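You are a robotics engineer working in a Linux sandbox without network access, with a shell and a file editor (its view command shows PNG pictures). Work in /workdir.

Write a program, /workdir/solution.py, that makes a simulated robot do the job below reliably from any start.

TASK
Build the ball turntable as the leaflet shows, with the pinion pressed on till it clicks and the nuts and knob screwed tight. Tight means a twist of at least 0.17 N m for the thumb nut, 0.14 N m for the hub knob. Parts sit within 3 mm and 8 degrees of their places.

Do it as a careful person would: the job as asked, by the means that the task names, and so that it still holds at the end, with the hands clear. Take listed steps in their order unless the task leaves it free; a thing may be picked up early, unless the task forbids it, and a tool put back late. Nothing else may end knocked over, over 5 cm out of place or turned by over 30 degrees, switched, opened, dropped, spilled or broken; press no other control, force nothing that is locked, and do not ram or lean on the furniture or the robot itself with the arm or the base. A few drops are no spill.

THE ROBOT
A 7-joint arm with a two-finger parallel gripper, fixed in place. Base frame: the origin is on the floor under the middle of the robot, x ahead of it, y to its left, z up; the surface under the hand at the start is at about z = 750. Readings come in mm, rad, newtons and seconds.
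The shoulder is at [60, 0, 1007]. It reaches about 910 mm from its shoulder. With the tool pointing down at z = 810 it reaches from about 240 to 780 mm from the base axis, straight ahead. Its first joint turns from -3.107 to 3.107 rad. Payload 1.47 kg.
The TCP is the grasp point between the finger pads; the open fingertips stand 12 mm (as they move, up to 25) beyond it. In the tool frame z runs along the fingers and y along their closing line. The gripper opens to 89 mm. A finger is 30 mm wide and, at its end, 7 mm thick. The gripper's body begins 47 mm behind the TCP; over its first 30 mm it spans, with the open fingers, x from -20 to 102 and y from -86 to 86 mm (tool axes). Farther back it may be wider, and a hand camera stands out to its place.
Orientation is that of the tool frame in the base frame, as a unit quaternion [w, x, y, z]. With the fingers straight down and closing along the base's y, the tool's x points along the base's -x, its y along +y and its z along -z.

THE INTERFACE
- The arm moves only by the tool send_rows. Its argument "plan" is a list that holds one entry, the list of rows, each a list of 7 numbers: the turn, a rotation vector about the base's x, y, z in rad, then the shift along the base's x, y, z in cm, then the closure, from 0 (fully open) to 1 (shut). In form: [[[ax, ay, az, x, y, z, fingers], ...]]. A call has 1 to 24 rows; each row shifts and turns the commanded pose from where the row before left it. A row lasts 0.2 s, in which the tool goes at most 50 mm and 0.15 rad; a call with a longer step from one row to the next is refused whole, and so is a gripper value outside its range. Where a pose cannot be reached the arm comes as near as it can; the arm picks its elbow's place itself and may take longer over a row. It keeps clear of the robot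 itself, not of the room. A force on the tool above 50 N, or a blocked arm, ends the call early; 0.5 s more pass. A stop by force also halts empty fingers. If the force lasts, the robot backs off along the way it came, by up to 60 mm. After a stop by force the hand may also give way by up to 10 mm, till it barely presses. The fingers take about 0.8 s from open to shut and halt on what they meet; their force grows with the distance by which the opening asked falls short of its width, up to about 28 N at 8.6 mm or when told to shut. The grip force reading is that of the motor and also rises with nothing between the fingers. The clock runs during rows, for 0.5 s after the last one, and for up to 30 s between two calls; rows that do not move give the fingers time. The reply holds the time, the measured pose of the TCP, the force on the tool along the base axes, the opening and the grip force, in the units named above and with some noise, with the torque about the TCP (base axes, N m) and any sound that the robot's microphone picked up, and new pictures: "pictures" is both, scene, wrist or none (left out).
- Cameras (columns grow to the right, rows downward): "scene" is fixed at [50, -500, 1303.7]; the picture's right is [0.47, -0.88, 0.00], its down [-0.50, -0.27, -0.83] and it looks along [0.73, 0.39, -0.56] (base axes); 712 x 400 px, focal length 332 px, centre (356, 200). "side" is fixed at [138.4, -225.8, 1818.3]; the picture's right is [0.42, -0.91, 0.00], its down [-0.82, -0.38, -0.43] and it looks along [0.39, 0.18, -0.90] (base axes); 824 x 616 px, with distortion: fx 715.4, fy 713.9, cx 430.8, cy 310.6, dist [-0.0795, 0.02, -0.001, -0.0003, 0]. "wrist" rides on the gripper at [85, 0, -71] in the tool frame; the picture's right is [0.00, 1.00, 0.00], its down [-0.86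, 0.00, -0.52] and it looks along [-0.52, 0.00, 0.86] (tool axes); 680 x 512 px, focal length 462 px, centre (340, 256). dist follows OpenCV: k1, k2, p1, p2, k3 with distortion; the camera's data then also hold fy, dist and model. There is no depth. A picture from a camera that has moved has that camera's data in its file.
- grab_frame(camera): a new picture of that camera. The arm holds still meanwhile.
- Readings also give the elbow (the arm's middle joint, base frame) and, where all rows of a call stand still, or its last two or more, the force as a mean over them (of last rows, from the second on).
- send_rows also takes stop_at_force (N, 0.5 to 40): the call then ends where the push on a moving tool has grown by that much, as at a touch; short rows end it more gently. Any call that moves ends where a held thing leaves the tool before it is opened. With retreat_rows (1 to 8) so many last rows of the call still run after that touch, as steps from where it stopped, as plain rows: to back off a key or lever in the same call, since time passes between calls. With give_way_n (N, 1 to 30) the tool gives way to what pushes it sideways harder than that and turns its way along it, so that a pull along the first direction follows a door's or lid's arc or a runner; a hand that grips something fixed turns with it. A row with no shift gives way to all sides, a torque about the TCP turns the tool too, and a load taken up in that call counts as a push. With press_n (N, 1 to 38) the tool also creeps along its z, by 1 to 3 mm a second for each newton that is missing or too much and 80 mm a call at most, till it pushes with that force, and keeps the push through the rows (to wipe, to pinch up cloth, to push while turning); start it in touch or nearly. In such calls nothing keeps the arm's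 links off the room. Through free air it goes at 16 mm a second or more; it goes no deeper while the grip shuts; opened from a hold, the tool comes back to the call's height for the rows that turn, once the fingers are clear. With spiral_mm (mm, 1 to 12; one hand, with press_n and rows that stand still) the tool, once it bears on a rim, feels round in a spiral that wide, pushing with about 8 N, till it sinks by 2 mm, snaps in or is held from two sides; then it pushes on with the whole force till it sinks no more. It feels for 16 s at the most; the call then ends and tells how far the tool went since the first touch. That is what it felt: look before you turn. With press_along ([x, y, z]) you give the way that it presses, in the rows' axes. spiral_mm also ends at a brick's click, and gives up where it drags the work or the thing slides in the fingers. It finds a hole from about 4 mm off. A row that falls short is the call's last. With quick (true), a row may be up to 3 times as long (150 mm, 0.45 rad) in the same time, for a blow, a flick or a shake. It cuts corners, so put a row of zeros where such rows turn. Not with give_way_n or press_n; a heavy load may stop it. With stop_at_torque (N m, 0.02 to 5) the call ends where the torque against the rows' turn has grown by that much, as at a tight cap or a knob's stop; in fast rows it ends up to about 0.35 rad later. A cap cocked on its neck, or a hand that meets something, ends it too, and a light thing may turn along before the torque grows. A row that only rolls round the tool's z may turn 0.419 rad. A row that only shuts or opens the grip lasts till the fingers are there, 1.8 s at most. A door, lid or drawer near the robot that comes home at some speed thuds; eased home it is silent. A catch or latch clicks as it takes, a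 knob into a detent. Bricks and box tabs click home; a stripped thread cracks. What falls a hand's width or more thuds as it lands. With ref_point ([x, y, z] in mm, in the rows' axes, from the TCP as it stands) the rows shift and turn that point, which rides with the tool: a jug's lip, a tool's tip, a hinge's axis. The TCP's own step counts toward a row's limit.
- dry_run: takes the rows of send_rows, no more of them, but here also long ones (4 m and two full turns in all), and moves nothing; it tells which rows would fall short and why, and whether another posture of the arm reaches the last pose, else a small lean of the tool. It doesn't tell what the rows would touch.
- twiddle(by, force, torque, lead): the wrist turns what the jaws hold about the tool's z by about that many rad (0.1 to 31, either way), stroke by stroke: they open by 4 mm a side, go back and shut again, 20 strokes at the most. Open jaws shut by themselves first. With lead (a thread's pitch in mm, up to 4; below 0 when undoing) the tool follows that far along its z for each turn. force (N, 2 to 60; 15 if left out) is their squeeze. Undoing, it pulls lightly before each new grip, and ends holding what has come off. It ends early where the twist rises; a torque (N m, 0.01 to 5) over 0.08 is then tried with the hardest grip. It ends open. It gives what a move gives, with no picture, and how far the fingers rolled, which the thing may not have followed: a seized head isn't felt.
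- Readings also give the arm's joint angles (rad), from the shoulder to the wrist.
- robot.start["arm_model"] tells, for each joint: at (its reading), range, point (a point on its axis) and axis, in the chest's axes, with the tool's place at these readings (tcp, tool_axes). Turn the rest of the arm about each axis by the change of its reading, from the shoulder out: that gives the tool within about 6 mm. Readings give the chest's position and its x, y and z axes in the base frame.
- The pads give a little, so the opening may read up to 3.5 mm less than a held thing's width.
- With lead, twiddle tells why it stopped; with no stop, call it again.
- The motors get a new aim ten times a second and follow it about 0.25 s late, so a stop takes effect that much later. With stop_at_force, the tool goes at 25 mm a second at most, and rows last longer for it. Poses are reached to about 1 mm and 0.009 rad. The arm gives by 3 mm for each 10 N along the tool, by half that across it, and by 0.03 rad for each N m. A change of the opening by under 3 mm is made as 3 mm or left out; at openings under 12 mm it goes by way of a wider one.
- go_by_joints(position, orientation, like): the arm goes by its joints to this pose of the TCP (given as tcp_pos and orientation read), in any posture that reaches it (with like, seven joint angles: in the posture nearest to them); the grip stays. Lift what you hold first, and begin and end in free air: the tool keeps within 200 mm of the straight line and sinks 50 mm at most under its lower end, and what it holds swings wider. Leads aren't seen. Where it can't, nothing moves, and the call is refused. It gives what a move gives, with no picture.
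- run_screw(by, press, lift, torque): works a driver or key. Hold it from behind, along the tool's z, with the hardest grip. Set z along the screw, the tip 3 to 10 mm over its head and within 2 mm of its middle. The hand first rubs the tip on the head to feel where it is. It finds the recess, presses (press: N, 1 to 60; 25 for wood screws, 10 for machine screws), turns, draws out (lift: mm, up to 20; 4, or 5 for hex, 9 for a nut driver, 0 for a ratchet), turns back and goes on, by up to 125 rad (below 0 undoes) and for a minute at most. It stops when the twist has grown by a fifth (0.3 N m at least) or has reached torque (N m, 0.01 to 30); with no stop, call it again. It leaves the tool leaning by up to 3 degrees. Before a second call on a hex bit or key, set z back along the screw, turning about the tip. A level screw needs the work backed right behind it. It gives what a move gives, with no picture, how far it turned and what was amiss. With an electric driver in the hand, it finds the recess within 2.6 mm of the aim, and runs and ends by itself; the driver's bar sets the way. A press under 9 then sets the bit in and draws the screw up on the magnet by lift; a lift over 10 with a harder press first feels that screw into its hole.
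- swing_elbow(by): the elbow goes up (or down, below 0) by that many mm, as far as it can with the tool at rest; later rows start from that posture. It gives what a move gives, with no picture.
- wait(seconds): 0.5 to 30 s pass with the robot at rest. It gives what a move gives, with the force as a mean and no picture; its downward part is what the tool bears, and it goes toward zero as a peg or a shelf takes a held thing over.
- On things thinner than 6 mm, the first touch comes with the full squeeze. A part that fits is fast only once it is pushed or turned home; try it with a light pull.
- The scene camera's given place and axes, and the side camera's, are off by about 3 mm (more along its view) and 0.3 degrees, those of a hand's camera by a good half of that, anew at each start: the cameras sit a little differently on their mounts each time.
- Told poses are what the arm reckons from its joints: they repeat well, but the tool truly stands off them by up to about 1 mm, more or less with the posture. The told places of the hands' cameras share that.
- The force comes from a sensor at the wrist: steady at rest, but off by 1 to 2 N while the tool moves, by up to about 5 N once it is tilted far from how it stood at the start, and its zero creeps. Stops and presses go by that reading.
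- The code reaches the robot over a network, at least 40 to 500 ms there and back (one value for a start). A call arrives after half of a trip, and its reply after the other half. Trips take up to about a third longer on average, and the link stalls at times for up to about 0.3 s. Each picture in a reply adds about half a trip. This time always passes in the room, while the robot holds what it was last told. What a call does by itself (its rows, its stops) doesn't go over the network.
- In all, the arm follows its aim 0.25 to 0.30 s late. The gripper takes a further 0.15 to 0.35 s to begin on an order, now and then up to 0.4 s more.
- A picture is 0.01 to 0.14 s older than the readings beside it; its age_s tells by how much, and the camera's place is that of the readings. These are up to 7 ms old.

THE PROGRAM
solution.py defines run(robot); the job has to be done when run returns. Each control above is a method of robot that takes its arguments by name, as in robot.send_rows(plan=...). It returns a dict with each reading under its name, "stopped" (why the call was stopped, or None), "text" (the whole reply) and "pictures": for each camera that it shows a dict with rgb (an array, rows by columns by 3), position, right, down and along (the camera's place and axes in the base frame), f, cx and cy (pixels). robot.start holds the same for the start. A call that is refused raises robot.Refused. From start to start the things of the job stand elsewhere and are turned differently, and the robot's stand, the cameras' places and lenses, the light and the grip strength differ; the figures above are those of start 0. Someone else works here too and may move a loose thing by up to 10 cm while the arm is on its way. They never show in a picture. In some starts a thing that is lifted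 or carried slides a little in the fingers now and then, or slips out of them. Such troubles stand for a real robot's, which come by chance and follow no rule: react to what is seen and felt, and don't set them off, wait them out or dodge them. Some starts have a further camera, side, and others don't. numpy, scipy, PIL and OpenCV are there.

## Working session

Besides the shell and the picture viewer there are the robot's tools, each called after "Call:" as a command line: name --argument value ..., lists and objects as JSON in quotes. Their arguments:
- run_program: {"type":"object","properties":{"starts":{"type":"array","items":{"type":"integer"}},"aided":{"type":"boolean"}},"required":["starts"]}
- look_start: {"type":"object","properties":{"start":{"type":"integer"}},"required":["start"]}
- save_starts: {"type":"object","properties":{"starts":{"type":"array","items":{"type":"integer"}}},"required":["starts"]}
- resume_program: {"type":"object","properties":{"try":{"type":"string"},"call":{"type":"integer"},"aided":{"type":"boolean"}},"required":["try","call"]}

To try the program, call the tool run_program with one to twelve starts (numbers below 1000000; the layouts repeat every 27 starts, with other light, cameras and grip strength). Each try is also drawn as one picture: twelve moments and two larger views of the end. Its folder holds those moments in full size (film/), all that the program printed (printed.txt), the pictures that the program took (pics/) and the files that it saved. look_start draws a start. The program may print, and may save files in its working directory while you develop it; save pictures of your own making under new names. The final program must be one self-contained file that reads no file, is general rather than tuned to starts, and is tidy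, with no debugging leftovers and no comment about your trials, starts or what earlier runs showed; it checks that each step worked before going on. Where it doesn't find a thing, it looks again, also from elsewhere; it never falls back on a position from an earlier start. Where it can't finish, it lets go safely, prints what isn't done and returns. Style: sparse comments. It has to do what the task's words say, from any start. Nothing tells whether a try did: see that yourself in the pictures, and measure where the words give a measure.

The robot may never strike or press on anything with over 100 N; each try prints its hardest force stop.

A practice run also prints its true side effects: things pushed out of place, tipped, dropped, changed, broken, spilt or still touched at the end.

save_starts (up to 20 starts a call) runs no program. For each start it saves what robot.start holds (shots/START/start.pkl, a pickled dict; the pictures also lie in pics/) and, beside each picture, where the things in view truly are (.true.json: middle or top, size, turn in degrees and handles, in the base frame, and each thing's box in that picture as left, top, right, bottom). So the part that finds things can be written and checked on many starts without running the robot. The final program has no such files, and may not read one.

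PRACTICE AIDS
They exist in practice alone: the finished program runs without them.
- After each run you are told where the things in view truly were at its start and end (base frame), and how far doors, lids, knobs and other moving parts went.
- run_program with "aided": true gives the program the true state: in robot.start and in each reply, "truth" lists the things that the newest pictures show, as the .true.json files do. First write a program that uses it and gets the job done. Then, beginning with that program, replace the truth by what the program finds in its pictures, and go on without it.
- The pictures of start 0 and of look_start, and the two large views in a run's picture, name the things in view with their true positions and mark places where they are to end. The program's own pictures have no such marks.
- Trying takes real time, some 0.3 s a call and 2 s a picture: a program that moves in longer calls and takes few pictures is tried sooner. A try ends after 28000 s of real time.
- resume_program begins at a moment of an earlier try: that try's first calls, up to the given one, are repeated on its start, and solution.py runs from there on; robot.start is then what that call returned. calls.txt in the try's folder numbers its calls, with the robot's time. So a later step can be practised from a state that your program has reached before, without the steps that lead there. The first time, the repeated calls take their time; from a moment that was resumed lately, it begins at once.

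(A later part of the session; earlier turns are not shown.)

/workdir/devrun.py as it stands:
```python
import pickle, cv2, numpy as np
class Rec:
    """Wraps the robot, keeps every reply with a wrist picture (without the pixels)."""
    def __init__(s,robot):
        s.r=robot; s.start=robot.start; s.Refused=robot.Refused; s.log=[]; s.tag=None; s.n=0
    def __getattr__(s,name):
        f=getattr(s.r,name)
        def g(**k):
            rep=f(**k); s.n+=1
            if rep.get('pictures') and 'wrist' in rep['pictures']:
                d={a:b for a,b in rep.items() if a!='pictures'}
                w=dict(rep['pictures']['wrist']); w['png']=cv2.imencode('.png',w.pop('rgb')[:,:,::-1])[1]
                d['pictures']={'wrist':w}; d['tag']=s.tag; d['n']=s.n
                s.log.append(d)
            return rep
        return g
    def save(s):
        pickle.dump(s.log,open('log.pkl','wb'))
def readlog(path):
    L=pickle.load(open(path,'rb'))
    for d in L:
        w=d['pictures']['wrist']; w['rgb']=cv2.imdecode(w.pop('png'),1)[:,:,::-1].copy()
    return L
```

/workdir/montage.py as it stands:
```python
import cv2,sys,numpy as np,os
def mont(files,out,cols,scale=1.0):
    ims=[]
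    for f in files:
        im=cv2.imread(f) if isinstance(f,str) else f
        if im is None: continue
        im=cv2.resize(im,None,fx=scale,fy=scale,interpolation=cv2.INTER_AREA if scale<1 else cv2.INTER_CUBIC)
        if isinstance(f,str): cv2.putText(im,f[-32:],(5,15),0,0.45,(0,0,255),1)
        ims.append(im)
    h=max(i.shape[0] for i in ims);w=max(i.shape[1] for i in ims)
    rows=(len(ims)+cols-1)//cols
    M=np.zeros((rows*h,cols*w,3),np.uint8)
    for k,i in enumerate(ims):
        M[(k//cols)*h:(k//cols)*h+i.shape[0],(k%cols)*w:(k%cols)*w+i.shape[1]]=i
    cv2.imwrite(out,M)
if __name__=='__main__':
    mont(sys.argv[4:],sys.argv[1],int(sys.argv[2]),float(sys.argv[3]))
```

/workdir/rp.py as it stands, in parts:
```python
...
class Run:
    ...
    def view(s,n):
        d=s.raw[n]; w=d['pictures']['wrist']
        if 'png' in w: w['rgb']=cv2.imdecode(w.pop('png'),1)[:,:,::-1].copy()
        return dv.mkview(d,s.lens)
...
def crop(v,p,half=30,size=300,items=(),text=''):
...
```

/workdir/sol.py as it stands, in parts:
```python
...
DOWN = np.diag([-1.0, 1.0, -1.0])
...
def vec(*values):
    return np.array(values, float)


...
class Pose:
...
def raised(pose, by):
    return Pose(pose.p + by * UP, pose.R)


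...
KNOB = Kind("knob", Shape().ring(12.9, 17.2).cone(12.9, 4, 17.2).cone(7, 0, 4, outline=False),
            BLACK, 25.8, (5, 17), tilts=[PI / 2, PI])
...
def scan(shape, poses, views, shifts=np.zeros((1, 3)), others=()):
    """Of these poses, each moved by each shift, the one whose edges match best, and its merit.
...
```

```bash
cd /workdir && cat src/i_hand.py; cat devtail.py
```

```text
# -------------------------------------------------------------------- the job

class Fitter(Bench):
    def __init__(self, robot):
        super().__init__()
        self.arm = Arm(robot)
        self.lens = LENS
        self.doubts = []
        self.surveys = self.searches = 0

    # Looking

    def look(self, *goals):
        return View(self.arm.move(*goals, rest=2, picture=True), self.lens)

    def go(self, goal, gap=None):
        """Goes there over whatever is in the way and takes a picture."""
        arm, step = self.arm, 22 if self.held else 48
        for again in (False, True):
            if again or arm.awry and not self.held:
                arm.straighten()
            up, *rest = self.route(arm.aim, goal, [arm.gap] + [gap] * (gap is not None))
            rows = arm.rows_to(up, step)
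            if gap is not None:
                arm.open_to(gap)
            rows += [row for pose in rest for row in arm.rows_to(pose, step)]
            reply = arm.send(rows + arm.still(2), picture=True)
            self.check_grip()
            if reply["stopped"]:
                break
            if norm(arm.pose.p - goal.p) < 4 and angle_between(arm.pose, goal) < 0.05:
                return View(reply, self.lens)
        raise Trouble("the arm didn't get there")

    def views_of(self, point):
        """A picture from over the point and then, if asked for, a slanting one from elsewhere."""
        yield self.go(self.overlook(point, self.arm.aim), OPEN)
        yield self.go(self.overlook(point, Pose(R=about_z(2)) @ self.arm.aim, 0), OPEN)

    def survey(self):
        """Pictures of the whole table, each time from other places."""
        arm, (dx, dy) = self.arm, ((0, 0), (-60, 50), (40, -50))[self.surveys % 3]
        poses = [camera_at(vec(520 + dx, 0.65 * y + 60 + dy, 1180), (550, y, TABLE))
                 for y in (420, 210, 0, -210, -400)]
        self.surveys += 1
        if self.base:
            return [self.go(pose, OPEN) for pose in poses[::1 if arm.aim.p[1] > 0 else -1]]
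        arm.grip(OPEN)
        arm.by_joints(poses[0])
        views = [self.look(pose) for pose in poses]
        self.lens = lens_from_fingers(views)
        for view in views:
            view.calibrate(self.lens)
        return views

    def find_base(self):
        views = self.survey()
        for base in candidates(BASE, views, lambda p: PLATE, most=4)[:3]:
            view = self.look(hand(base.pose.p + 200 * UP, -PI / 2),
                             hand(base.pose.p + (0, 20, 140), -PI / 2))
            pose, _ = scan(BASE.shape, [base.pose], [view], grid(5, 0.7))
            found = fit(BASE.shape, pose, [view], (3, 3, 2, 0.003, 0.003, 0.02))
            if found.support > 0.6:
                base.pose, base.placed = found.pose, True
                self.things, self.seats[0].thing = [base], base
                return self.list_parts(views)
        raise Trouble("it is nowhere to be seen")

    def list_parts(self, views, on_base=False):
        """Takes the likeliest things in the views for the parts that are still to go on."""
        placed = [t for t in self.things if t.placed]
        ignored = [self.base.pose(hull) for hull in [LEAFLET, BIN] + [PLATE_BOX] * (not on_base)]
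        found = [t for t in self.things if not t.placed]
        for thing in found:
            thing.merit = min(thing.merit, 0.35)
        for kind in {seat.kind: 0 for seat in self.seats if not seat.thing}:
            for thing in candidates(kind, views, self.floor, placed, ignored,
                                    tipped=self.surveys > 1):
                if thing.merit > 0.13:
                    thing.merit *= 0.5 ** sum(k is kind and norm(p - thing.middle) < 12
                                              for k, p in self.doubts)
                    found.append(thing)
        self.things = placed
        for thing in sorted(found, key=lambda t: -t.merit):
            if (len(self.loose(thing.kind)) < self.wanted(thing.kind)
                    and not any(overlap(thing, other) for other in self.things[1:])):
                self.things.append(thing)

    def close_survey(self):
        views = []
        for k, (y, x) in enumerate(itertools.product((-330, -170, -10, 150, 310), (-170, 80))):
            point = self.base.pose((x, y, 0))
            try:
                views.append(self.go(self.overlook(point, hand(point, 2.0 * k), 0.5, 290), OPEN))
            except Trouble:
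                continue
        return views

    def choose(self, kind):
        """The likeliest loose part of this kind; if one is missing, it is looked for first."""
        if len(self.loose(kind)) < self.wanted(kind):
            self.searches += 1
            self.list_parts(self.survey())
            if self.searches % 3 == 0 or not self.loose(kind):
                self.list_parts(self.close_survey(), on_base=True)
        if not self.loose(kind):
            raise Trouble("it is nowhere to be seen")
        return max(self.loose(kind), key=lambda thing: thing.merit)

    def hiding(self, thing, view):
        held = [(self.held.kind.shape, view.tool @ self.hold)] if self.held else []
        return hiders(self.others(thing), thing.kind, thing.pose) + held

    def measure(self, thing, views):
        """Brings a loose thing's pose up to date; tells whether the last view still shows it."""
        kind, others, shifts = thing.kind, self.hiding(thing, views[-1]), grid(12, 0.7)
        if len(views) > 1:
            depths = np.arange(-7, 7.1)[:, None] * unit(views[0].eye - thing.middle)
            shifts = np.vstack([grid(3.5, 0.7) + depth for depth in depths])
        pose, _ = scan(kind.shape, tooth_turns(kind, thing.pose), views, shifts, others)
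        found = refine(kind, pose, views, others)
        if min(found.merit, scan(kind.shape, [found.pose], views[-1:], others=others)[1]) < 0.2:
            return False
        thing.pose = facing(found.pose, views) if kind is MOTOR else found.pose
        return True

    def follow(self, thing, view):
        """Fits a thing that hardly moves to a new picture, which has its own small errors."""
        found = fit(thing.kind.shape, thing.pose, [view], (0.8, 0.8, 0.4, 0.002, 0.002,
                    0.002 if thing is self.base else 0.02), self.hiding(thing, view))
        if found.count > 40 and found.support > 0.4:
            thing.pose = found.pose
        return found

    def measure_hold(self, view):
        """Where the part is in the hand; it may have slid between the fingers."""
        shape, tool = self.held.kind.shape, view.tool
        down = unit(-UP + tool.R[:, 1] * tool.R[2, 1])
        slid, _ = scan(shape, [tool @ self.hold], [view], np.arange(-6, 14, 0.4)[:, None] * down)
        prior = tool.inv() @ slid if norm(tool(self.hold.p) - slid.p) > 1.5 else self.hold
        found = fit(shape, prior, [view], (1, 0.3, 0.6, 0.005, 0.02, 0.05), in_hand=True)
        if found.support > 0.35:
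            self.hold = found.pose
        return found

    def at_seat(self, seat, views):
        """The part as the views show it at its seat, or hung up above it."""
        kind, target = seat.kind, seat.target()
        others = hiders([t for t in self.things if t.placed], kind, target)
        shifts = np.vstack([grid(1.6, 0.8) + z * UP for z in np.arange(-1, seat.entry + 6)])
        pose, _ = scan(kind.shape, turnings(kind, target, 0.8, UP), views, shifts, others)
        thing = refine(kind, pose, views, others)
        if kind is MOTOR:
            thing.pose = facing(thing.pose, views)
        return thing

    def find_at(self, seat, *views):
        """Looks from two places whether a part is at the seat, and notes it."""
        middle = seat.target()(seat.kind.middle)
        for view in self.views_of(middle):
            views += (view,)
            if len(views) > 1:
                thing = self.at_seat(seat, views[-2:])
                if thing.merit > 0.25 and (seat.pitch or seat.holds(thing)):
                    break
        self.things = [t for t in self.things if t.placed or norm((t.middle - middle)[:2]) > 8]
        if thing.merit > 0.25:
            self.things.append(thing)
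            return thing

    # Handling

    def check_grip(self):
        arm = self.arm
        if self.held and "left the tool" in arm.stopped:
            arm.send(arm.still(4))
        if self.held and arm.gap < self.held.kind.shut + 1.5:
            self.things.remove(self.held)
            self.held = None
            raise Trouble("it slipped out of the fingers")

    def sight(self, thing):
        for view in self.views_of(thing.middle):
            if self.measure(thing, [view]):
                return view
        raise Trouble("it isn't where it was seen")

    def approach(self, thing, seat):
        """Measures the thing and brings the hand before it; gives its next stop and the grasp."""
        arm, views = self.arm, [self.sight(thing)]
        while len(views) < 6:
            stop, thing.pose, tool, opening = self.plan(thing, seat, arm.aim)
            depth = fingertip(opening) - tool.inv()(thing.pose(thing.kind.cloud))[:, 2].min()
            ready = backed(tool, depth + 12)
            if norm(ready.p - arm.aim.p) < 12 and angle_between(ready, arm.aim) < 0.2:
                arm.open_to(opening)
                arm.move(ready)
                return stop, tool
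            views.append(self.go(ready, opening))
            if not self.measure(thing, views):
                break
        raise Trouble("it isn't where it was seen")

    def take(self, thing, tool):
        arm, kind, ready, opening = self.arm, thing.kind, self.arm.aim, self.arm.gap
        self.shunned.append(tool)
        arm.move(backed(tool, 10), tool, step=10, stop_at_force=6)
        why = "the hand met something"
        if not arm.stopped:
            arm.grip(kind.shut)
            why = "the fingers missed it"
            if (kind.shut + 1.5 if kind.shut else kind.width - 4) < arm.gap < kind.width + 4:
                planned, reached = tool.inv() @ thing.pose, arm.pose.inv() @ thing.pose
                self.hold = Pose((reached.p[0], planned.p[1], reached.p[2]), planned.R)
                arm.move(raised(arm.aim, 10), step=5, stop_at_force=15)
                why = "it is stuck"
                if "force" not in arm.stopped:
                    self.held = thing
                    view = self.look(raised(arm.aim, 15))
                    self.check_grip()
                    return self.measure_hold(view)
            arm.grip(opening)
        arm.move(ready, step=10)
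        raise Trouble(why)

    def pick(self, thing, seat):
        """Takes the thing; gives the seat, or the stop on the way there, that it is held for."""
        try:
            stop, tool = self.approach(thing, seat)
            self.take(thing, tool)
            return stop
        except Trouble:
            if thing in self.things:
                self.things.remove(thing)
                self.doubts.append((thing.kind, thing.middle))
            raise

    def line_up(self, seat):
        """Brings the part just over its seat; gives its height there and the drop."""
        _, way, drop = self.placing(seat, self.hold, self.cloud(seat.target().p))
        if not way:
            raise Trouble("there is no room for the hand")
        view = self.go(raised(seat.target() @ way, seat.entry + 10) @ self.hold.inv())
        self.measure_hold(view)
        if seat.on:
            self.follow(seat.on.thing, view)
        tool = seat.target() @ way @ self.hold.inv()
        self.arm.settle(raised(tool, seat.entry + 2.5), 0.35 if seat.on else 2)
        self.check_grip()
        return self.arm.pose.p[2] - tool.p[2], drop

    def height_over(self, seat):
        view = self.look()
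        self.check_grip()
        self.measure_hold(view)
        return (view.tool(self.hold.p) - seat.target().p)[2]

    def let_go(self):
        thing, self.held = self.held, None
        thing.pose = self.arm.pose @ self.hold
        self.arm.grip(thing.kind.width + 9)

    def back_off(self):
        self.arm.move(backed(self.arm.aim, 12), step=4)
        return self.look(within_reach(backed(self.arm.aim, 28)))

    def slide_on(self, seat):
        arm = self.arm
        for _ in range(3):
            height, drop = self.line_up(seat)
            for _ in range(2):
                touched = arm.lower(height - drop + 1, 3, 5)
                height = self.height_over(seat)
                if touched and height > drop + 1.5:
                    arm.press(8, 6, spiral_mm=3)
                    height = self.height_over(seat)
                if height < drop + 1.5:
                    break
            if height < max(drop + 2.5, seat.entry - 15):
                return self.let_go()
            arm.move(raised(arm.aim, seat.entry + 6 - height), step=5)
        raise Trouble("it doesn't go on")

    def lay_on(self, seat):
        height, drop = self.line_up(seat)
        self.arm.lower(height - drop + 1, 1.5, 3)
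        self.check_grip()
        self.let_go()

    def start_thread(self, seat):
        height, _ = self.line_up(seat)
        if not self.arm.lower(height + 1, 1, 4) or self.height_over(seat) > seat.entry + 2.5:
            raise Trouble("it doesn't meet its thread")
        self.held.pose, self.held = self.arm.pose @ self.hold, None
        self.arm.twiddle(by=6, lead=seat.pitch, force=20, torque=TIGHT)

    def free_yaw(self, thing, point, gap):
        """The hand straight down at the point, turned so that it has the most room."""
        cloud = self.cloud(point, without=thing)
        return min((hand(point, yaw) for yaw in np.arange(12) * PI / 6), key=lambda tool: (
            posture_cost(tool) + room_cost(clearance(tool, hand_boxes(gap), cloud))
            + 3 * max(abs(wrist_joints(tool)[2]) - 1, 0) + angle_between(tool, self.arm.aim)))

    def tighten(self, thing, seat):
        """Turns the part down, with the pads over its whole rim, till the twist is reached."""
        arm, kind = self.arm, thing.kind
        for _ in range(5):
            z = max(thing.pose.p[2], seat.target().p[2]) + kind.grip[0] + fingertip(kind.width)
            tool = self.free_yaw(thing, vec(*thing.pose.p[:2], z), kind.width + 12)
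            self.go(raised(tool, kind.height + 8), kind.width + 12)
            arm.move(tool, step=5, stop_at_force=5)
            if arm.pose.p[2] > z + 3:
                break
            if "torque asked for" in arm.twiddle(by=31, lead=seat.pitch, force=20, torque=TIGHT):
                return
            found = self.at_seat(seat, [self.look()])
            if found.merit > 0.25:
                thing.pose = found.pose
        self.back_off()
        raise Trouble("it doesn't get tight")

    def press_home(self, thing):
        """Pushes on the part's top with shut fingers till it clicks."""
        arm, top = self.arm, thing.pose.p + UP * (thing.kind.height + fingertip(0))
        tool = self.free_yaw(thing, top - 2 * UP, 0)
        for force in (22, 30, 38):
            if "snap" in arm.heard:
                return
            self.go(raised(tool, 18), 0)
            arm.settle(raised(tool, 8), 0.8)
            if arm.lower(11, 1, 4):
                arm.press(force, 12)
            arm.move(raised(tool, 18), step=5)
        if "snap" not in arm.heard:
            print("No click was heard from the pinion, though it was pressed hard.")

    def bring(self, thing, seat):
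        for _ in range(4):
            stop = self.pick(thing, seat)
            if stop is seat:
                seat.tried, self.arm.heard = True, ""
                place = self.lay_on if seat.kind is BALL else self.slide_on
                return self.start_thread(seat) if seat.pitch else place(seat)
            self.lay_on(stop)
            self.back_off()
        raise Trouble("it can't be taken the right way up")

    def fit_part(self, seat):
        thing = self.find_at(seat) if seat.tried else None
        if not thing or not (seat.pitch or seat.holds(thing)):
            self.bring(thing or self.choose(seat.kind), seat)
            thing = self.find_at(seat, self.back_off())
        if thing and seat.pitch:
            self.tighten(thing, seat)
            thing = self.find_at(seat, self.back_off())
        if not thing or not seat.holds(thing):
            raise Trouble("it doesn't sit right")
        if seat.kind is PINION:
            self.press_home(thing)
        thing.placed, seat.thing = True, thing

    def complete(self, seat):
        """Fills the seat; on a second call, checks that it still is filled."""
        if seat.thing:
            seat.thing.placed, seat.thing = False, None
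        self.searches, self.shunned = 0, []
        for _ in range(12):
            try:
                return self.find_base() if seat.kind is BASE else self.fit_part(seat)
            except Trouble as trouble:
                why = f"{seat.kind.name}: {trouble}"
                print(why)
                self.free_hand()
        raise Trouble(why)

    def free_hand(self):
        try:
            if self.held:
                self.lay_on(self.spare_seat(self.held))
                self.back_off()
        except Trouble:
            if self.held:
                self.arm.lower(self.arm.pose.p[2] - TABLE, 5, 4)
                self.let_go()
                self.back_off()


def run(robot):
    fitter = Fitter(robot)
    try:
        for seat in fitter.seats + [s for s in fitter.seats if s.kind is BALL]:
            fitter.complete(seat)
        print("The turntable is built.")
    except (Trouble, robot.Refused) as why:
        fitter.free_hand()
        left = ", ".join(seat.kind.name for seat in fitter.seats if not seat.thing)
        print(f"Stopped at {why}. Not done: {left}.")
    fitter.arm.move(within_reach(raised(fitter.arm.aim, max(1030 - fitter.arm.aim.p[2], 0))))


# ======== DEV TAIL ========
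import sys,pickle,time,traceback
np.set_printoptions(suppress=True,linewidth=200,precision=1)
def log(*a): open('log.txt','a').write(' '.join(str(x) for x in a)+'\n')
def P(po): return f'{po.p} t{np.degrees(rotvec(leaning(po.R[:,2]*np.sign(po.R[2,2]+1e-9))))[:2]} y{np.degrees(po.yaw if po.R[2,2]>0 else Pose(R=po.R@DOWN).yaw):.1f}'+(' INV' if po.R[2,2]<-.1 else '')
class Rec:
    def __init__(s,robot): s.r=robot; s.start=robot.start; s.Refused=robot.Refused; s.n=0; s.log=[]
    def __getattr__(s,name):
        f=getattr(s.r,name)
        def g(**k):
            s.n+=1; rep=f(**k); s.last=rep
            o=' '.join(f'{a[:7]}={b}' for a,b in k.items() if a not in('plan','position','orientation','like','press_along','pictures'))
            ex=' '.join(f'{a}={rep[a]}' for a in ('heard','fingers rolled','the tool went since the first touch') if a in rep)
            st=str(rep['stopped'] or '').replace('the force on the tool changed by as much as was asked','force').split('; the commanded')[0].replace('stopped in ','')
            log(f"  #{s.n}",name.replace('send_rows',''),len(k['plan'][0]) if 'plan' in k else '',o,'pic' if 'pictures' in k else '',f"t={rep['time']:.0f}",np.array(rep['tcp_pos']),'F',np.array(rep['ft_force']),'gap',rep['finger_gap'],'STOP '+st[:170] if st else '',ex)
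            if rep.get('pictures') and 'wrist' in rep['pictures']:
                d={a:b for a,b in rep.items() if a!='pictures'}
                w=dict(rep['pictures']['wrist']); w['png']=cv2.imencode('.png',w.pop('rgb')[:,:,::-1])[1]
                d['pictures']={'wrist':w}; d['n']=s.n; s.log.append(d)
            return rep
        return g
CALLS=[]
def pk(t): return (t.kind.name,t.pose.p,t.pose.R,t.placed,t.merit)
def state(b,what): CALLS.append(dict(n=b.arm.robot.n,what=what,lens=(b.lens.p,b.lens.R),things=[pk(t) for t in b.things],held=b.things.index(b.held) if b.held else None,hold=(b.hold.p,b.hold.R) if b.held else None))
def wrapm(name,after=None,before=None):
    f=getattr(Fitter,name)
    def g(s,*a,**k):
        if before: before(s,*a,**k)
        t0=time.process_time()
        try: r=f(s,*a,**k)
        except Trouble as e:
            if not getattr(e,'seen',0): e.seen=1; log('TROUBLE in',name,e); state(s,'trouble '+name)
            raise
        if after: after(s,r,*a,**k)
        state(s,name); return r
    setattr(Fitter,name,g)
_refine=refine; LAST=[None]
def refine(*a):
    LAST[0]=_refine(*a); return LAST[0]
wrapm('measure',lambda s,r,t,*a:log('    meas' if r else '    MISS',t.kind.name,P(LAST[0].pose if not r else t.pose),f'm {LAST[0].merit:.2f}'))
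wrapm('follow',lambda s,r,t,*a:log('    follow',t.kind.name,P(r.pose),f'sup {r.support:.2f} n {r.count}'))
wrapm('measure_hold',lambda s,r,v:log('    hold',r.pose.p,f'sup {r.support:.2f} n {r.count}','world',P(v.tool@r.pose)))
wrapm('at_seat',lambda s,r,seat,v:log('    at_seat',r.kind.name,r.pose.p-seat.target().p,P(r.pose),f'm {r.merit:.2f}'))
wrapm('list_parts',lambda s,r,*a,**k:log('LIST','; '.join(f"{t.kind.name[-6:]} {t.middle.round().astype(int)} t{np.degrees(t.pose.tilt):.0f} m{t.merit:.2f}" for t in s.things if not t.placed)))
wrapm('line_up',lambda s,r,seat:log(f'    lined up, height {r[0]:.1f} drop',r[1],'tool',P(s.arm.pose)))
wrapm('height_over',lambda s,r,seat:log(f'    height {r:.1f}'))
wrapm('plan_grasp',lambda s,r,t,seat,*a:log('    plan',P(r[1]),r[2],'' if seat.on else f'spare {seat.at} {seat.tilt:.2f}') if r else log('    NO PLAN'))
wrapm('complete',lambda s,r,seat:log('DONE',seat.kind.name,f't={s.arm.reply["time"]:.0f} cpu={time.process_time():.0f}'),lambda s,seat:log('==',seat.kind.name))
for nm in ('approach','take','pick','go','slide_on','start_thread','tighten','lay_on','find_at','choose','bring','fit_part','check_grip'): wrapm(nm)
_run=run
def run(robot):
    robot=Rec(robot)
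    try: _run(robot)
    except Exception: log(traceback.format_exc()); print('CRASH',traceback.format_exc()[-600:])
    pickle.dump(robot.log,open('log.pkl','wb')); pickle.dump(CALLS,open('states.pkl','wb'))
```

Call:
run_program --starts '[35,62]'

```text
start 35: the program ran to its end; ended at 1586 s after 508 calls; force stops 0; side effects: none; picture: runs/019_start35/film.png
truly, at the start (base frame, mm): pancake stepper middle [445.0, 525.0, 773.0], turned 121.0 degrees; double gear middle [586.0, 475.0, 765.0], turned -163.0 degrees; ball bearing middle [568.0, 415.0, 767.0], turned -90.0 degrees; big gear middle [658.0, 358.0, 774.0], turned -90.0 degrees; spacer tube middle [435.0, 240.0, 756.0], turned 86.0 degrees; spacer tube middle [685.0, 434.0, 779.0], turned -90.0 degrees; bridge plate middle [538.0, 355.0, 767.0], turned 0.0 degrees; round platter middle [666.0, -16.0, 766.0], turned -92.0 degrees; ball stand middle [735.0, -140.0, 768.0], turned 163.0 degrees; practice ball middle [507.0, 6.0, 776.0], turned 115.0 degrees; ball stand middle [627.0, -132.0, 771.0], turned -90.0 degrees; practice ball middle [317.0, -118.0, 770.0], turned 110.0 degrees; ball stand middle [559.0, -132.0, 771.0], turned -90.0 degrees; practice ball middle [499.0, -79.0, 776.0], turned -178.0 degrees; thumb nut middle [682.0, 230.0, 762.0], turned -90.0 degrees; thumb nut middle [682.0, 175.0, 762.0], turned -90.0 degrees
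truly, at the end (base frame, mm): pancake stepper middle [581.0, 225.0, 786.0], turned -90.0 degrees; double gear middle [580.0, 187.0, 804.0], turned -169.0 degrees; ball bearing middle [580.0, 140.0, 799.0], turned -105.0 degrees; big gear middle [580.0, 140.0, 821.0], turned -91.0 degrees; spacer tube middle [622.0, 186.0, 791.0], turned -114.0 degrees; spacer tube middle [538.0, 187.0, 791.0], turned -135.0 degrees; bridge plate middle [580.0, 186.0, 816.0], turned 0.0 degrees; round platter middle [580.0, 140.0, 850.0], turned 30.0 degrees; ball stand middle [736.0, -139.0, 768.0], turned 163.0 degrees; practice ball middle [507.0, 6.0, 776.0], turned 115.0 degrees; ball stand middle [627.0, -132.0, 771.0], turned -90.0 degrees; practice ball middle [317.0, -118.0, 770.0], turned 110.0 degrees; ball stand middle [559.0, -132.0, 771.0], turned -90.0 degrees; practice ball middle [499.0, -79.0, 776.0], turned -178.0 degrees; thumb nut middle [538.0, 187.0, 825.0], turned -34.0 degrees; thumb nut middle [622.0, 187.0, 825.0], turned 101.0 degrees
big gear: it isn't where it was seen
knob: it doesn't meet its thread
knob: it doesn't meet its thread
knob: it doesn't meet its thread
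knob: it doesn't meet its thread
knob: it doesn't meet its thread
knob: it doesn't meet its thread
knob: it doesn't meet its thread
knob: it doesn't sit right
knob: the arm didn't get there
knob: the arm didn't get there
knob: it isn't where it was seen
knob: the arm didn't get there
Stopped at knob: the arm didn't get there. Not done: knob, ball stand, ball stand, ball stand, ball, ball, ball.

start 62: the program ran to its end; ended at 1696 s after 481 calls; force stops 1, the hardest at 50 N; side effects: none; picture: runs/019_start62/film.png
truly, at the start (base frame, mm): pancake stepper middle [445.0, 525.0, 773.0], turned 121.0 degrees; double gear middle [586.0, 475.0, 765.0], turned -164.0 degrees; ball bearing middle [568.0, 415.0, 767.0], turned -90.0 degrees; big gear middle [658.0, 358.0, 774.0], turned -90.0 degrees; spacer tube middle [435.0, 240.0, 756.0], turned 86.0 degrees; spacer tube middle [685.0, 434.0, 779.0], turned -90.0 degrees; bridge plate middle [538.0, 355.0, 767.0], turned 0.0 degrees; round platter middle [666.0, -16.0, 766.0], turned -92.0 degrees; ball stand middle [735.0, -140.0, 768.0], turned 163.0 degrees; practice ball middle [507.0, 6.0, 776.0], turned 115.0 degrees; ball stand middle [627.0, -132.0, 771.0], turned -90.0 degrees; practice ball middle [317.0, -118.0, 770.0], turned 110.0 degrees; ball stand middle [559.0, -132.0, 771.0], turned -90.0 degrees; practice ball middle [499.0, -79.0, 776.0], turned -178.0 degrees; thumb nut middle [682.0, 230.0, 762.0], turned -90.0 degrees; thumb nut middle [682.0, 175.0, 762.0], turned -90.0 degrees
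truly, at the end (base frame, mm): pancake stepper middle [580.0, 225.0, 786.0], turned -90.0 degrees; double gear middle [580.0, 186.0, 804.0], turned -169.0 degrees; ball bearing middle [580.0, 140.0, 799.0], turned -105.0 degrees; big gear middle [580.0, 140.0, 821.0], turned -90.0 degrees; spacer tube middle [622.0, 186.0, 791.0], turned 20.0 degrees; spacer tube middle [538.0, 186.0, 791.0], turned -138.0 degrees; bridge plate middle [580.0, 186.0, 816.0], turned 0.0 degrees; round platter middle [580.0, 140.0, 850.0], turned 22.0 degrees; ball stand middle [736.0, -140.0, 768.0], turned 163.0 degrees; practice ball middle [507.0, 6.0, 776.0], turned 115.0 degrees; ball stand middle [627.0, -132.0, 771.0], turned -90.0 degrees; practice ball middle [317.0, -118.0, 770.0], turned 110.0 degrees; ball stand middle [559.0, -132.0, 771.0], turned -90.0 degrees; practice ball middle [499.0, -79.0, 776.0], turned -178.0 degrees; thumb nut middle [538.0, 186.0, 825.0], turned -36.0 degrees; thumb nut middle [622.0, 186.0, 825.0], turned -67.0 degrees
knob: it doesn't meet its thread
knob: it doesn't meet its thread
knob: it doesn't sit right
knob: it isn't where it was seen
knob: the arm didn't get there
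knob: it isn't where it was seen
knob: the arm didn't get there
knob: the arm didn't get there
knob: it isn't where it was seen
knob: it isn't where it was seen
knob: the arm didn't get there
knob: there is no way to take it
Stopped at knob: there is no way to take it. Not done: knob, ball stand, ball stand, ball stand, ball, ball, ball.
```

```bash
cd /workdir && n=$(grep -n "== knob" runs/019_start35/log.txt | head -1 | cut -d: -f1); sed -n "$n,$((n+60))p" runs/019_start35/log.txt | cut -c1-200; grep LIST runs/019_start35/log.txt | cut -c1-900
```

```text
== knob
  #278  7  pic t=905 [658.4  71.7 881.6] F [0.8 1.4 0.8] gap 88.7  
    meas knob [681.6 114.1 755.2] t[0. 0.] y0.0 m 0.50
    plan [674.6 114.1 787.9] t[0. 0.] y-180.0 INV 43.8 
  #279  16  pic t=911 [674.6 114.1 808.3] F [0.5 1.2 0.6] gap 44.0  
    meas knob [681.5 114.3 755.1] t[ 0. -0.] y0.1 m 0.47
    plan [674.5 114.2 787.9] t[ 0. -0.] y-179.9 INV 43.8 
  #280  1   t=914 [674.6 114.  808.4] F [0.5 1.2 0.7] gap 44.0  
  #281  4 stop_at=6  t=916 [674.4 114.1 787.9] F [0.5 1.2 0.8] gap 44.0  
  #282  2   t=918 [674.4 114.2 788. ] F [0.6 1.3 0.9] gap 26.0  
  #283  2 stop_at=15  t=919 [674.4 114.4 798.3] F [0.7 1.1 0.1] gap 26.0  
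  #284  3  pic t=920 [674.3 113.7 813.7] F [0.5 1.6 0.4] gap 26.0  
    hold [ 7.   0.  43.3] sup 0.39 n 76 world [681.2 113.8 770.4] t[0.2 0. ] y0.2
  #285  17  pic t=924 [577.3 133.3 919. ] F [0.7 1.1 0.5] gap 25.1  
    hold [ 6.7  0.1 43.3] sup 0.39 n 64 world [580.6 139.1 875.7] t[0.  0.1] y60.1
    follow platter [580.1 139.3 838.9] t[-0.1  0. ] y0.3 sup 0.71 n 352
  #286  1   t=925 [577.  133.2 911.3] F [0.5 1.2 0.2] gap 25.1  
  #287  2   t=926 [577.  133.3 911.3] F [0.4 1.2 0.3] gap 25.1  
    lined up, height 9.1 drop 0 tool [577.  133.3 911.3] t[-0.1  0.1] y-119.9 INV
  #288  11 stop_at=4  t=929 [576.8 133.4 900.1] F [0.5 1.3 0.5] gap 25.1  
TROUBLE in start_thread it doesn't meet its thread
  #289  18  pic t=934 [406.   99.6 807.5] F [0.5 1.4 0.3] gap 25.1  
    hold [ 6.6  0.  43.4] sup 0.39 n 64 world [404.2 106.  764.2] t[-0.   0.1] y105.0
  #290  1   t=935 [406.7  99.5 799.7] F [0.7 1.3 0.4] gap 25.1  
    lined up, height 6.4 drop 0 tool [406.7  99.5 799.7] t[0.1 0.1] y-75.0 INV
  #291  6 stop_at=3  t=937 [406.9  99.8 791.4] F [0.6 1.3 0.6] gap 25.1  
  #292  2   t=938 [406.9  99.8 791.5] F [0.8 1.3 0.7] gap 35.3  
  #293  4   t=940 [406.8  99.9 804.3] F [0.7 1.5 0.2] gap 35.3  
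  #294  3  pic t=941 [406.4  99.8 831.4] F [0.7 1.3 0.6] gap 35.3  
  #295  12  pic t=944 [580.2  88.6 933.8] F [0.5 1.3 0.6] gap 88.7  
  #296  24   t=950 [584.4 137.2 949.5] F [0.6 1.3 0.4] gap 88.7  
  #297  9  pic t=952 [585.6 150.1 949.9] F [0.8 1.2 0.5] gap 88.7  
    at_seat knob [-1.7  0.3 -2.1] [578.4 139.5 856.8] t[0. 0.] y0.3 m 0.00
  #298  17  pic t=957 [379.6 149.4 822.9] F [0.4 1.2 0.5] gap 88.7  
    meas knob [406.5 106.2 747.2] t[0. 0.] y105.0 m 0.63
    plan [406.5 106.2 777.5] t[0. 0.] y120.0 INV 43.8 
  #299  8  pic t=960 [406.6 106.  799.4] F [0.6 1.2 0.6] gap 44.0  
    meas knob [406.6 106.2 749.3] t[-0.8 -0.7] y105.1 m 0.61
    plan [406.3 106.6 779.6] t[-0.8 -0.7] y120.1 INV 43.8 
  #300  1   t=962 [406.  107.3 801.8] F [0.7 1.4 0.6] gap 44.0  
  #301  3 stop_at=6  t=964 [405.6 107.  778.7] F [0.5 1.3 0.7] gap 44.0  
  #302  2   t=966 [405.8 106.8 778.7] F [0.4 1.2 0.7] gap 26.0  
  #303  2 stop_at=15  t=967 [406.4 106.6 789. ] F [0.6 1.2 0.4] gap 26.0  
  #304  3  pic t=968 [406.5 106.3 804. ] F [0.5 1.3 0.5] gap 26.0  
    hold [ 0.4 -0.1 29.4] sup 0.88 n 42 world [407.  105.6 774.6] t[-0.9 -0.5] y105.4
  #305  24  pic t=974 [580.6 139.6 904.5] F [0.6 1.2 0.5] gap 26.0  
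    hold [ 0.5 -0.  39.8] sup 0.42 n 65 world [580.8 140.  864.7] t[-0.2  0.1] y-134.9
    follow platter [580.  139.1 839. ] t[-0.1  0. ] y0.3 sup 0.66 n 340
  #306  1   t=975 [580.4 139.5 907.7] F [0.6 1.4 0.6] gap 26.0  
  #307  2   t=976 [580.2 138.5 907.6] F [0.5 1.4 0.6] gap 26.0  
  #308  2   t=977 [579.3 139.1 907.6] F [0.6 1.4 0.5] gap 26.0  
  #309  2   t=978 [579.8 138.6 908. ] F [0.5 1.7 0.5] gap 26.0  
    lined up, height 9.2 drop 0 tool [579.8 138.6 908. ] t[-0.1  0.1] y-119.9 INV
  #310  11 stop_at=4  t=981 [580.2 138.7 896.8] F [0.4 1.4 0.9] gap 26.0  
TROUBLE in start_thread it doesn't meet its thread
  #311  19  pic t=986 [405.5 106.4 803.2] F [0.4 1.4 0.6] gap 26.0  
    hold [ 0.4 -0.  39.8] sup 0.43 n 65 world [405.4 106.9 763.4] t[ 0.  -0.1] y-90.0
  #312  1   t=987 [405.4 105.6 796.5] F [0.7 1.4 0.6] gap 26.0  
    lined up, height 6.7 drop 0 tool [405.4 105.6 796.5] t[0.2 0. ] y-74.9 INV
  #313  6 stop_at=3  t=988 [405.6 106.3 787.4] F [0.5 1.4 0.6] gap 26.0  
  #314  2   t=990 [405.7 106.2 787.5] F [0.5 1.4 0.7] gap 34.4  
LIST mb nut [682 228 762] t0 m0.84; earing [568 414 766] t0 m0.83; mb nut [682 173 762] t0 m0.83; ball [499 -80 776] t0 m0.81; ball [506   5 775] t0 m0.80; bridge [538 354 767] t0 m0.80;  stand [ 627 -133  771] t0 m0.68; ball [ 317 -119  768] t0 m0.68;  stand [ 559 -133  771] t0 m0.68; knob [682 113 764] t0 m0.67; motor [443 528 768] t8 m0.63; pinion [421 367 755] t0 m0.61;  stand [ 737 -142  765] t12 m0.60; latter [666 -17 765] t0 m0.59; g gear [658 356 774] t0 m0.53; e gear [586 473 765] t0 m0.50; r tube [685 432 779] t0 m0.49; r tube [436 238 768] t86 m0.46
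LIST ball [499 -80 777] t0 m0.81; ball [507   5 776] t0 m0.80; bridge [539 354 767] t0 m0.79; mb nut [682 228 762] t0 m0.79; mb nut [682 173 762] t0 m0.78; ball [ 317 -119  768] t0 m0.69; knob [682 113 764] t0 m0.67;  stand [ 627 -133  772] t0 m0.67;  stand [ 559 -133  772] t0 m0.67;  stand [ 737 -142  767] t10 m0.59; r tube [686 432 778] t0 m0.57; latter [666 -17 766] t0 m0.56; g gear [623 404 774] t0 m0.47; r tube [435 243 756] t90 m0.41
LIST ball [499 -80 776] t0 m0.80; ball [506   5 776] t0 m0.80;  stand [ 627 -133  771] t0 m0.69; ball [ 317 -119  768] t0 m0.68;  stand [ 559 -133  771] t0 m0.67;  stand [ 737 -141  764] t13 m0.59; knob [ 452 -497  759] t22 m0.18
LIST ball [499 -80 776] t0 m0.81; ball [506   5 776] t0 m0.79; ball [ 317 -119  768] t0 m0.69;  stand [ 627 -133  771] t0 m0.67;  stand [ 559 -133  771] t0 m0.67;  stand [ 737 -142  765] t11 m0.61; knob [ 465 -505  762] t90 m0.16
LIST ball [499 -80 775] t0 m0.81; ball [506   5 776] t0 m0.81; ball [ 317 -119  768] t0 m0.69;  stand [ 559 -133  770] t0 m0.67;  stand [ 627 -133  770] t0 m0.67;  stand [ 736 -141  768] t8 m0.52
LIST ball [498 -79 778] t0 m0.80; ball [506   6 775] t0 m0.77; ball [ 317 -118  771] t0 m0.69;  stand [ 558 -132  771] t0 m0.66;  stand [ 627 -131  773] t0 m0.65;  stand [ 734 -140  769] t11 m0.55; knob [545  88 777] t15 m0.23
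LIST ball [506   5 775] t0 m0.80; ball [499 -80 775] t0 m0.80; ball [ 317 -119  768] t0 m0.69;  stand [ 627 -133  771] t0 m0.67;  stand [ 559 -133  771] t0 m0.67;  stand [ 737 -141  764] t13 m0.59; knob [ 451 -496  759] t14 m0.09
```

View /workdir/runs/019_start35/film.png

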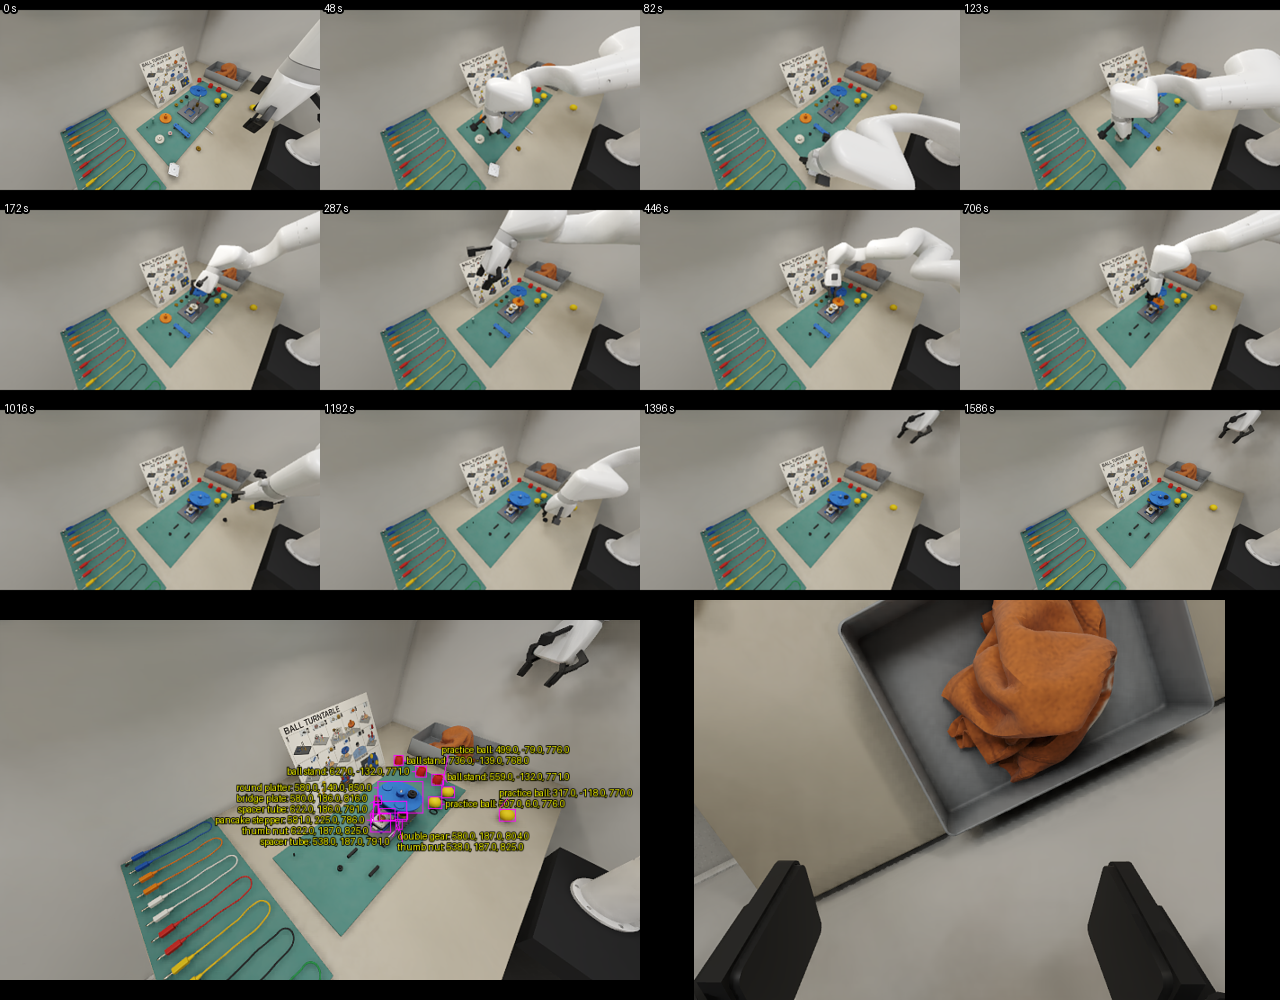

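```bash
cd /workdir && cat rp.py; cat st1.py; cat ed.py
```

```text
import sys,pickle; sys.path.insert(0,'/workdir')
import sol
from sol import *
import dv
from devrun import readlog
from montage import mont
np.set_printoptions(suppress=True,linewidth=200,precision=2)
KINDS={k.name:k for k in vars(sol).values() if isinstance(k,Kind)}
def P(po): return f'{po.p.round(1)} t{np.degrees(rotvec(leaning(po.R[:,2]*np.sign(po.R[2,2]+1e-9))))[:2].round(1)} y{np.degrees(po.yaw if po.R[2,2]>0 else Pose(R=po.R@DOWN).yaw):.1f}'+(' INV' if po.R[2,2]<-.1 else '')
class Run:
    def __init__(s,run,start):
        s.dir=f'/workdir/runs/{run}_start{start}'
        s.raw={d['n']:d for d in pickle.load(open(s.dir+'/log.pkl','rb'))}
        s.states=pickle.load(open(s.dir+'/states.pkl','rb'))
        s.lens=Pose(*s.states[-1]['lens'])
    def view(s,n):
        d=s.raw[n]; w=d['pictures']['wrist']
        if 'png' in w: w['rgb']=cv2.imdecode(w.pop('png'),1)[:,:,::-1].copy()
        return dv.mkview(d,s.lens)
    def bench(s,n,what=None):
        """state last recorded at or before call n (not a trouble state)"""
        st=[x for x in s.states if x['n']<=n and not x['what'].startswith('trouble') and (what is None or x['what']==what)][-1]
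        b=Fitter.__new__(Fitter); Bench.__init__(b); b.lens=s.lens; b.doubts=[]
        for name,p,R,placed,merit in st['things']:
            t=Thing(KINDS[name],Pose(p,R),merit); t.placed=placed; b.things.append(t)
        for seat in b.seats:
            c=[t for t in b.things if t.placed and t.kind is seat.kind and not any(x.thing is t for x in b.seats)]
            if c and (not seat.on or seat.on.thing):
                t=min(c,key=lambda t:norm(t.pose.p-seat.target().p)) if seat.on else c[0]
                if not seat.on or norm(t.pose.p-seat.target().p)<10: seat.thing=t
        if st['held'] is not None: b.held=b.things[st['held']]; b.hold=Pose(*st['hold'])
        return b
def crop(v,p,half=30,size=300,items=(),text=''):
    uv=v.project(np.array(p,float)[None])[0]; s=v.f/((p-v.eye)@v.camera.R[:,2]); h=half*s; k=size/2/h
    M=np.array([[k,0,size/2-k*uv[0]],[0,k,size/2-k*uv[1]]])
    im=cv2.warpAffine(v.raw[:,:,::-1].copy(),M,(size,size),flags=cv2.INTER_CUBIC)
    for j,(sh,po) in enumerate(items):
        Pn,_=v.visible(sh,po)
        for u in v.project(po(Pn))@M[:,:2].T+M[:,2]: cv2.circle(im,(int(u[0]*16),int(u[1]*16)),14,[(255,0,255),(0,255,0),(255,255,0)][j%3],-1,cv2.LINE_AA,4)
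    cv2.putText(im,text,(3,14),0,.45,(0,0,255),1)
    return im
def nearest(b,kind,p): return min([t for t in b.things if t.kind is kind],key=lambda t:norm(t.middle[:2]-p[:2]))
import re,glob,sys,collections,numpy as np
Z=collections.defaultdict(list); M=collections.defaultdict(list); S=collections.defaultdict(list); SM=collections.defaultdict(list)
for f in sum((glob.glob(f'runs/{r}_start*/log.txt') for r in sys.argv[1:]),[]):
    for l in open(f):
        m=re.match(r'\s+meas (.*?) \[(.*?)\] t\[(.*?)\].* m (\S+)',l)
        if m:
            p=np.array(m[2].split(),float); t=np.array(m[3].split(),float); M[m[1]].append(float(m[4]))
            if np.hypot(*t)<2: Z[m[1]].append(p[2])
        m=re.match(r'\s+at_seat (.*?) \[(.*?)\] .* m (\S+)',l)
        if m: S[m[1]].append(np.array(m[2].split(),float)); SM[m[1]].append(float(m[3]))
for k in Z:
    z=np.array(Z[k]); s=np.array(S[k]) if S[k] else np.zeros((1,3))
    print(f'{k:12}','z',np.percentile(z,[0,25,50,75,100]).round(1),'m',np.percentile(M[k],[0,10,50]).round(2),'seat',np.median(s,axis=0).round(1),'zr',s[:,2].min(),s[:,2].max(),'m',np.percentile(SM[k] or [0],[0,10,50]).round(2))
def sub(path,a,b,cnt=1):
    path='/workdir/src/'+path
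    s=open(path).read(); assert a in s,(path,a); open(path,'w').write(s.replace(a,b,cnt))
def cut(path,a,b,new):
    path='/workdir/src/'+path
    s=open(path).read(); i=s.index(a); j=s.index(b,i) if b else len(s); open(path,'w').write(s[:i]+new+s[j:])
```

```bash
cd /workdir && cat > v.py <<'E'
from rp import *
ims=[]
for s,ns in ((35,(279,284,285,304,305)),):
    r=Run('019',s)
    for n in ns:
        v=r.view(n)
        hold=Pose((7,0,32.6) if n<300 else (0.4,0,29.4),DOWN)
        p=v.tool(hold.p)
        if n==279: p=vec(681.5,114.3,765)
        ims.append(crop(v,p,40,380,text=str(n)))
        ims.append(crop(v,p,40,380,items=[(KNOB.shape,v.tool@hold)] if n>279 else [],text=str(n)))
        if n>279:
            print(n,[(d,round(scan(KNOB.shape,[raised(v.tool@hold,-d)],[v])[1],2)) for d in np.arange(-4,14,1)])
cv2.imwrite('pics/x.png',mont(ims[1:9],4) if 1 else 0)
E
cat montage.py; python3 v.py; python3 st1.py 015 018 019
```

```text
import cv2,sys,numpy as np,os
def mont(files,out,cols,scale=1.0):
    ims=[]
    for f in files:
        im=cv2.imread(f) if isinstance(f,str) else f
        if im is None: continue
        im=cv2.resize(im,None,fx=scale,fy=scale,interpolation=cv2.INTER_AREA if scale<1 else cv2.INTER_CUBIC)
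        if isinstance(f,str): cv2.putText(im,f[-32:],(5,15),0,0.45,(0,0,255),1)
        ims.append(im)
    h=max(i.shape[0] for i in ims);w=max(i.shape[1] for i in ims)
    rows=(len(ims)+cols-1)//cols
    M=np.zeros((rows*h,cols*w,3),np.uint8)
    for k,i in enumerate(ims):
        M[(k//cols)*h:(k//cols)*h+i.shape[0],(k%cols)*w:(k%cols)*w+i.shape[1]]=i
    cv2.imwrite(out,M)
if __name__=='__main__':
    mont(sys.argv[4:],sys.argv[1],int(sys.argv[2]),float(sys.argv[3]))
284 [(np.int64(-4), np.float64(0.03)), (np.int64(-3), np.float64(0.02)), (np.int64(-2), np.float64(0.0)), (np.int64(-1), np.float64(0.01)), (np.int64(0), np.float64(0.09)), (np.int64(1), np.float64(0.0)), (np.int64(2), np.float64(-0.01)), (np.int64(3), np.float64(0.01)), (np.int64(4), np.float64(0.0)), (np.int64(5), np.float64(0.02)), (np.int64(6), np.float64(0.03)), (np.int64(7), np.float64(0.04)), (np.int64(8), np.float64(0.03)), (np.int64(9), np.float64(0.07)), (np.int64(10), np.float64(0.11)), (np.int64(11), np.float64(0.13)), (np.int64(12), np.float64(0.02)), (np.int64(13), np.float64(-0.01))]
285 [(np.int64(-4), np.float64(-0.05)), (np.int64(-3), np.float64(-0.05)), (np.int64(-2), np.float64(-0.03)), (np.int64(-1), np.float64(0.11)), (np.int64(0), np.float64(0.2)), (np.int64(1), np.float64(0.03)), (np.int64(2), np.float64(0.02)), (np.int64(3), np.float64(0.01)), (np.int64(4), np.float64(-0.0)), (np.int64(5), np.float64(0.03)), (np.int64(6), np.float64(0.04)), (np.int64(7), np.float64(0.08)), (np.int64(8), np.float64(0.08)), (np.int64(9), np.float64(0.16)), (np.int64(10), np.float64(0.2)), (np.int64(11), np.float64(0.17)), (np.int64(12), np.float64(0.04)), (np.int64(13), np.float64(0.02))]
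304 [(np.int64(-4), np.float64(-0.0)), (np.int64(-3), np.float64(0.0)), (np.int64(-2), np.float64(-0.0)), (np.int64(-1), np.float64(0.08)), (np.int64(0), np.float64(0.24)), (np.int64(1), np.float64(0.05)), (np.int64(2), np.float64(-0.0)), (np.int64(3), np.float64(0.0)), (np.int64(4), np.float64(0.01)), (np.int64(5), np.float64(0.03)), (np.int64(6), np.float64(0.03)), (np.int64(7), np.float64(0.05)), (np.int64(8), np.float64(0.07)), (np.int64(9), np.float64(0.08)), (np.int64(10), np.float64(0.21)), (np.int64(11), np.float64(0.23)), (np.int64(12), np.float64(0.1)), (np.int64(13), np.float64(0.03))]
305 [(np.int64(-4), np.float64(-0.04)), (np.int64(-3), np.float64(-0.04)), (np.int64(-2), np.float64(-0.0)), (np.int64(-1), np.float64(0.05)), (np.int64(0), np.float64(0.2)), (np.int64(1), np.float64(0.05)), (np.int64(2), np.float64(-0.01)), (np.int64(3), np.float64(-0.0)), (np.int64(4), np.float64(0.01)), (np.int64(5), np.float64(0.0)), (np.int64(6), np.float64(0.02)), (np.int64(7), np.float64(0.04)), (np.int64(8), np.float64(0.05)), (np.int64(9), np.float64(0.12)), (np.int64(10), np.float64(0.21)), (np.int64(11), np.float64(0.17)), (np.int64(12), np.float64(0.0)), (np.int64(13), np.float64(-0.02))]
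bearing      z [749.3 763.  763.6 764.  764.3] m [0.67 0.76 0.8 ] seat [-0.1  0.1 -0. ] zr -1.5 0.6 m [0.73 0.74 0.75]
double gear  z [755.  755.7 756.1 756.4 756.7] m [0.29 0.58 0.67] seat [ 0.  -0.1 -0.2] zr -0.5 0.8 m [0.52 0.58 0.62]
pinion       z [746.8 748.  748.3 749.5 754.1] m [0.23 0.28 0.6 ] seat [ 0.1  0.2 -0.1] zr -0.7 0.3 m [0.48 0.52 0.58]
big gear     z [754.6 755.5 755.8 756.1 756.5] m [0.71 0.72 0.76] seat [0.2 0.  0.1] zr -0.5 0.4 m [0.63 0.64 0.66]
spacer tube  z [754.  755.2 755.8 756.2 756.7] m [0.24 0.33 0.7 ] seat [0.1 0.1 0. ] zr -1.1 1.1 m [0.5  0.56 0.63]
bridge       z [763.8 764.6 764.8 765.1 765.4] m [0.66 0.74 0.77] seat [ 0.  -0.   0.2] zr -0.2 0.8 m [0.38 0.4  0.45]
thumb nut    z [749.8 750.2 756.2 756.6 758.7] m [0.23 0.44 0.7 ] seat [-0.2 -0.1  2.1] zr -1.0 5.0 m [0.   0.57 0.66]
platter      z [754.3 755.1 755.5 755.8 756.2] m [0.45 0.47 0.5 ] seat [ 0.  -0.2 -0.4] zr -0.8 -0.3 m [0.49 0.5  0.52]
knob         z [743.1 749.8 750.8 755.2 756. ] m [0.25 0.39 0.49] seat [-1.2  0.2 -0.2] zr -2.6 4.9 m [0. 0. 0.]
ball stand   z [754.2 755.6 756.  756.5 757.2] m [0.6  0.6  0.65] seat [0.  0.2 0.4] zr -0.8 2.3 m [0.68 0.68 0.7 ]
ball         z [748.  749.  749.9 755.3 756.2] m [0.64 0.67 0.7 ] seat [ 0.   0.  -0.1] zr -2.1 1.3 m [0.72 0.75 0.79]
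motor        z [749.7 750.1 750.3 751.7 755.7] m [0.39 0.6  0.67] seat [ 0.2 -0.3  0.5] zr -1.3 1.1 m [0.17 0.66 0.69]Traceback (most recent call last):
  File "/workdir/v.py", line 14, in <module>
    cv2.imwrite('pics/x.png',mont(ims[1:9],4) if 1 else 0)
                             ~~~~^^^^^^^^^^^^
TypeError: mont() missing 1 required positional argument: 'cols'
```

```bash
cd /workdir && sed -i "s/^cv2.imwrite.*/mont(ims[1:9],'pics\/x.png',4)/; s/^            print.*/            pass/" v.py && python3 v.py
```

```text
(no output)
```

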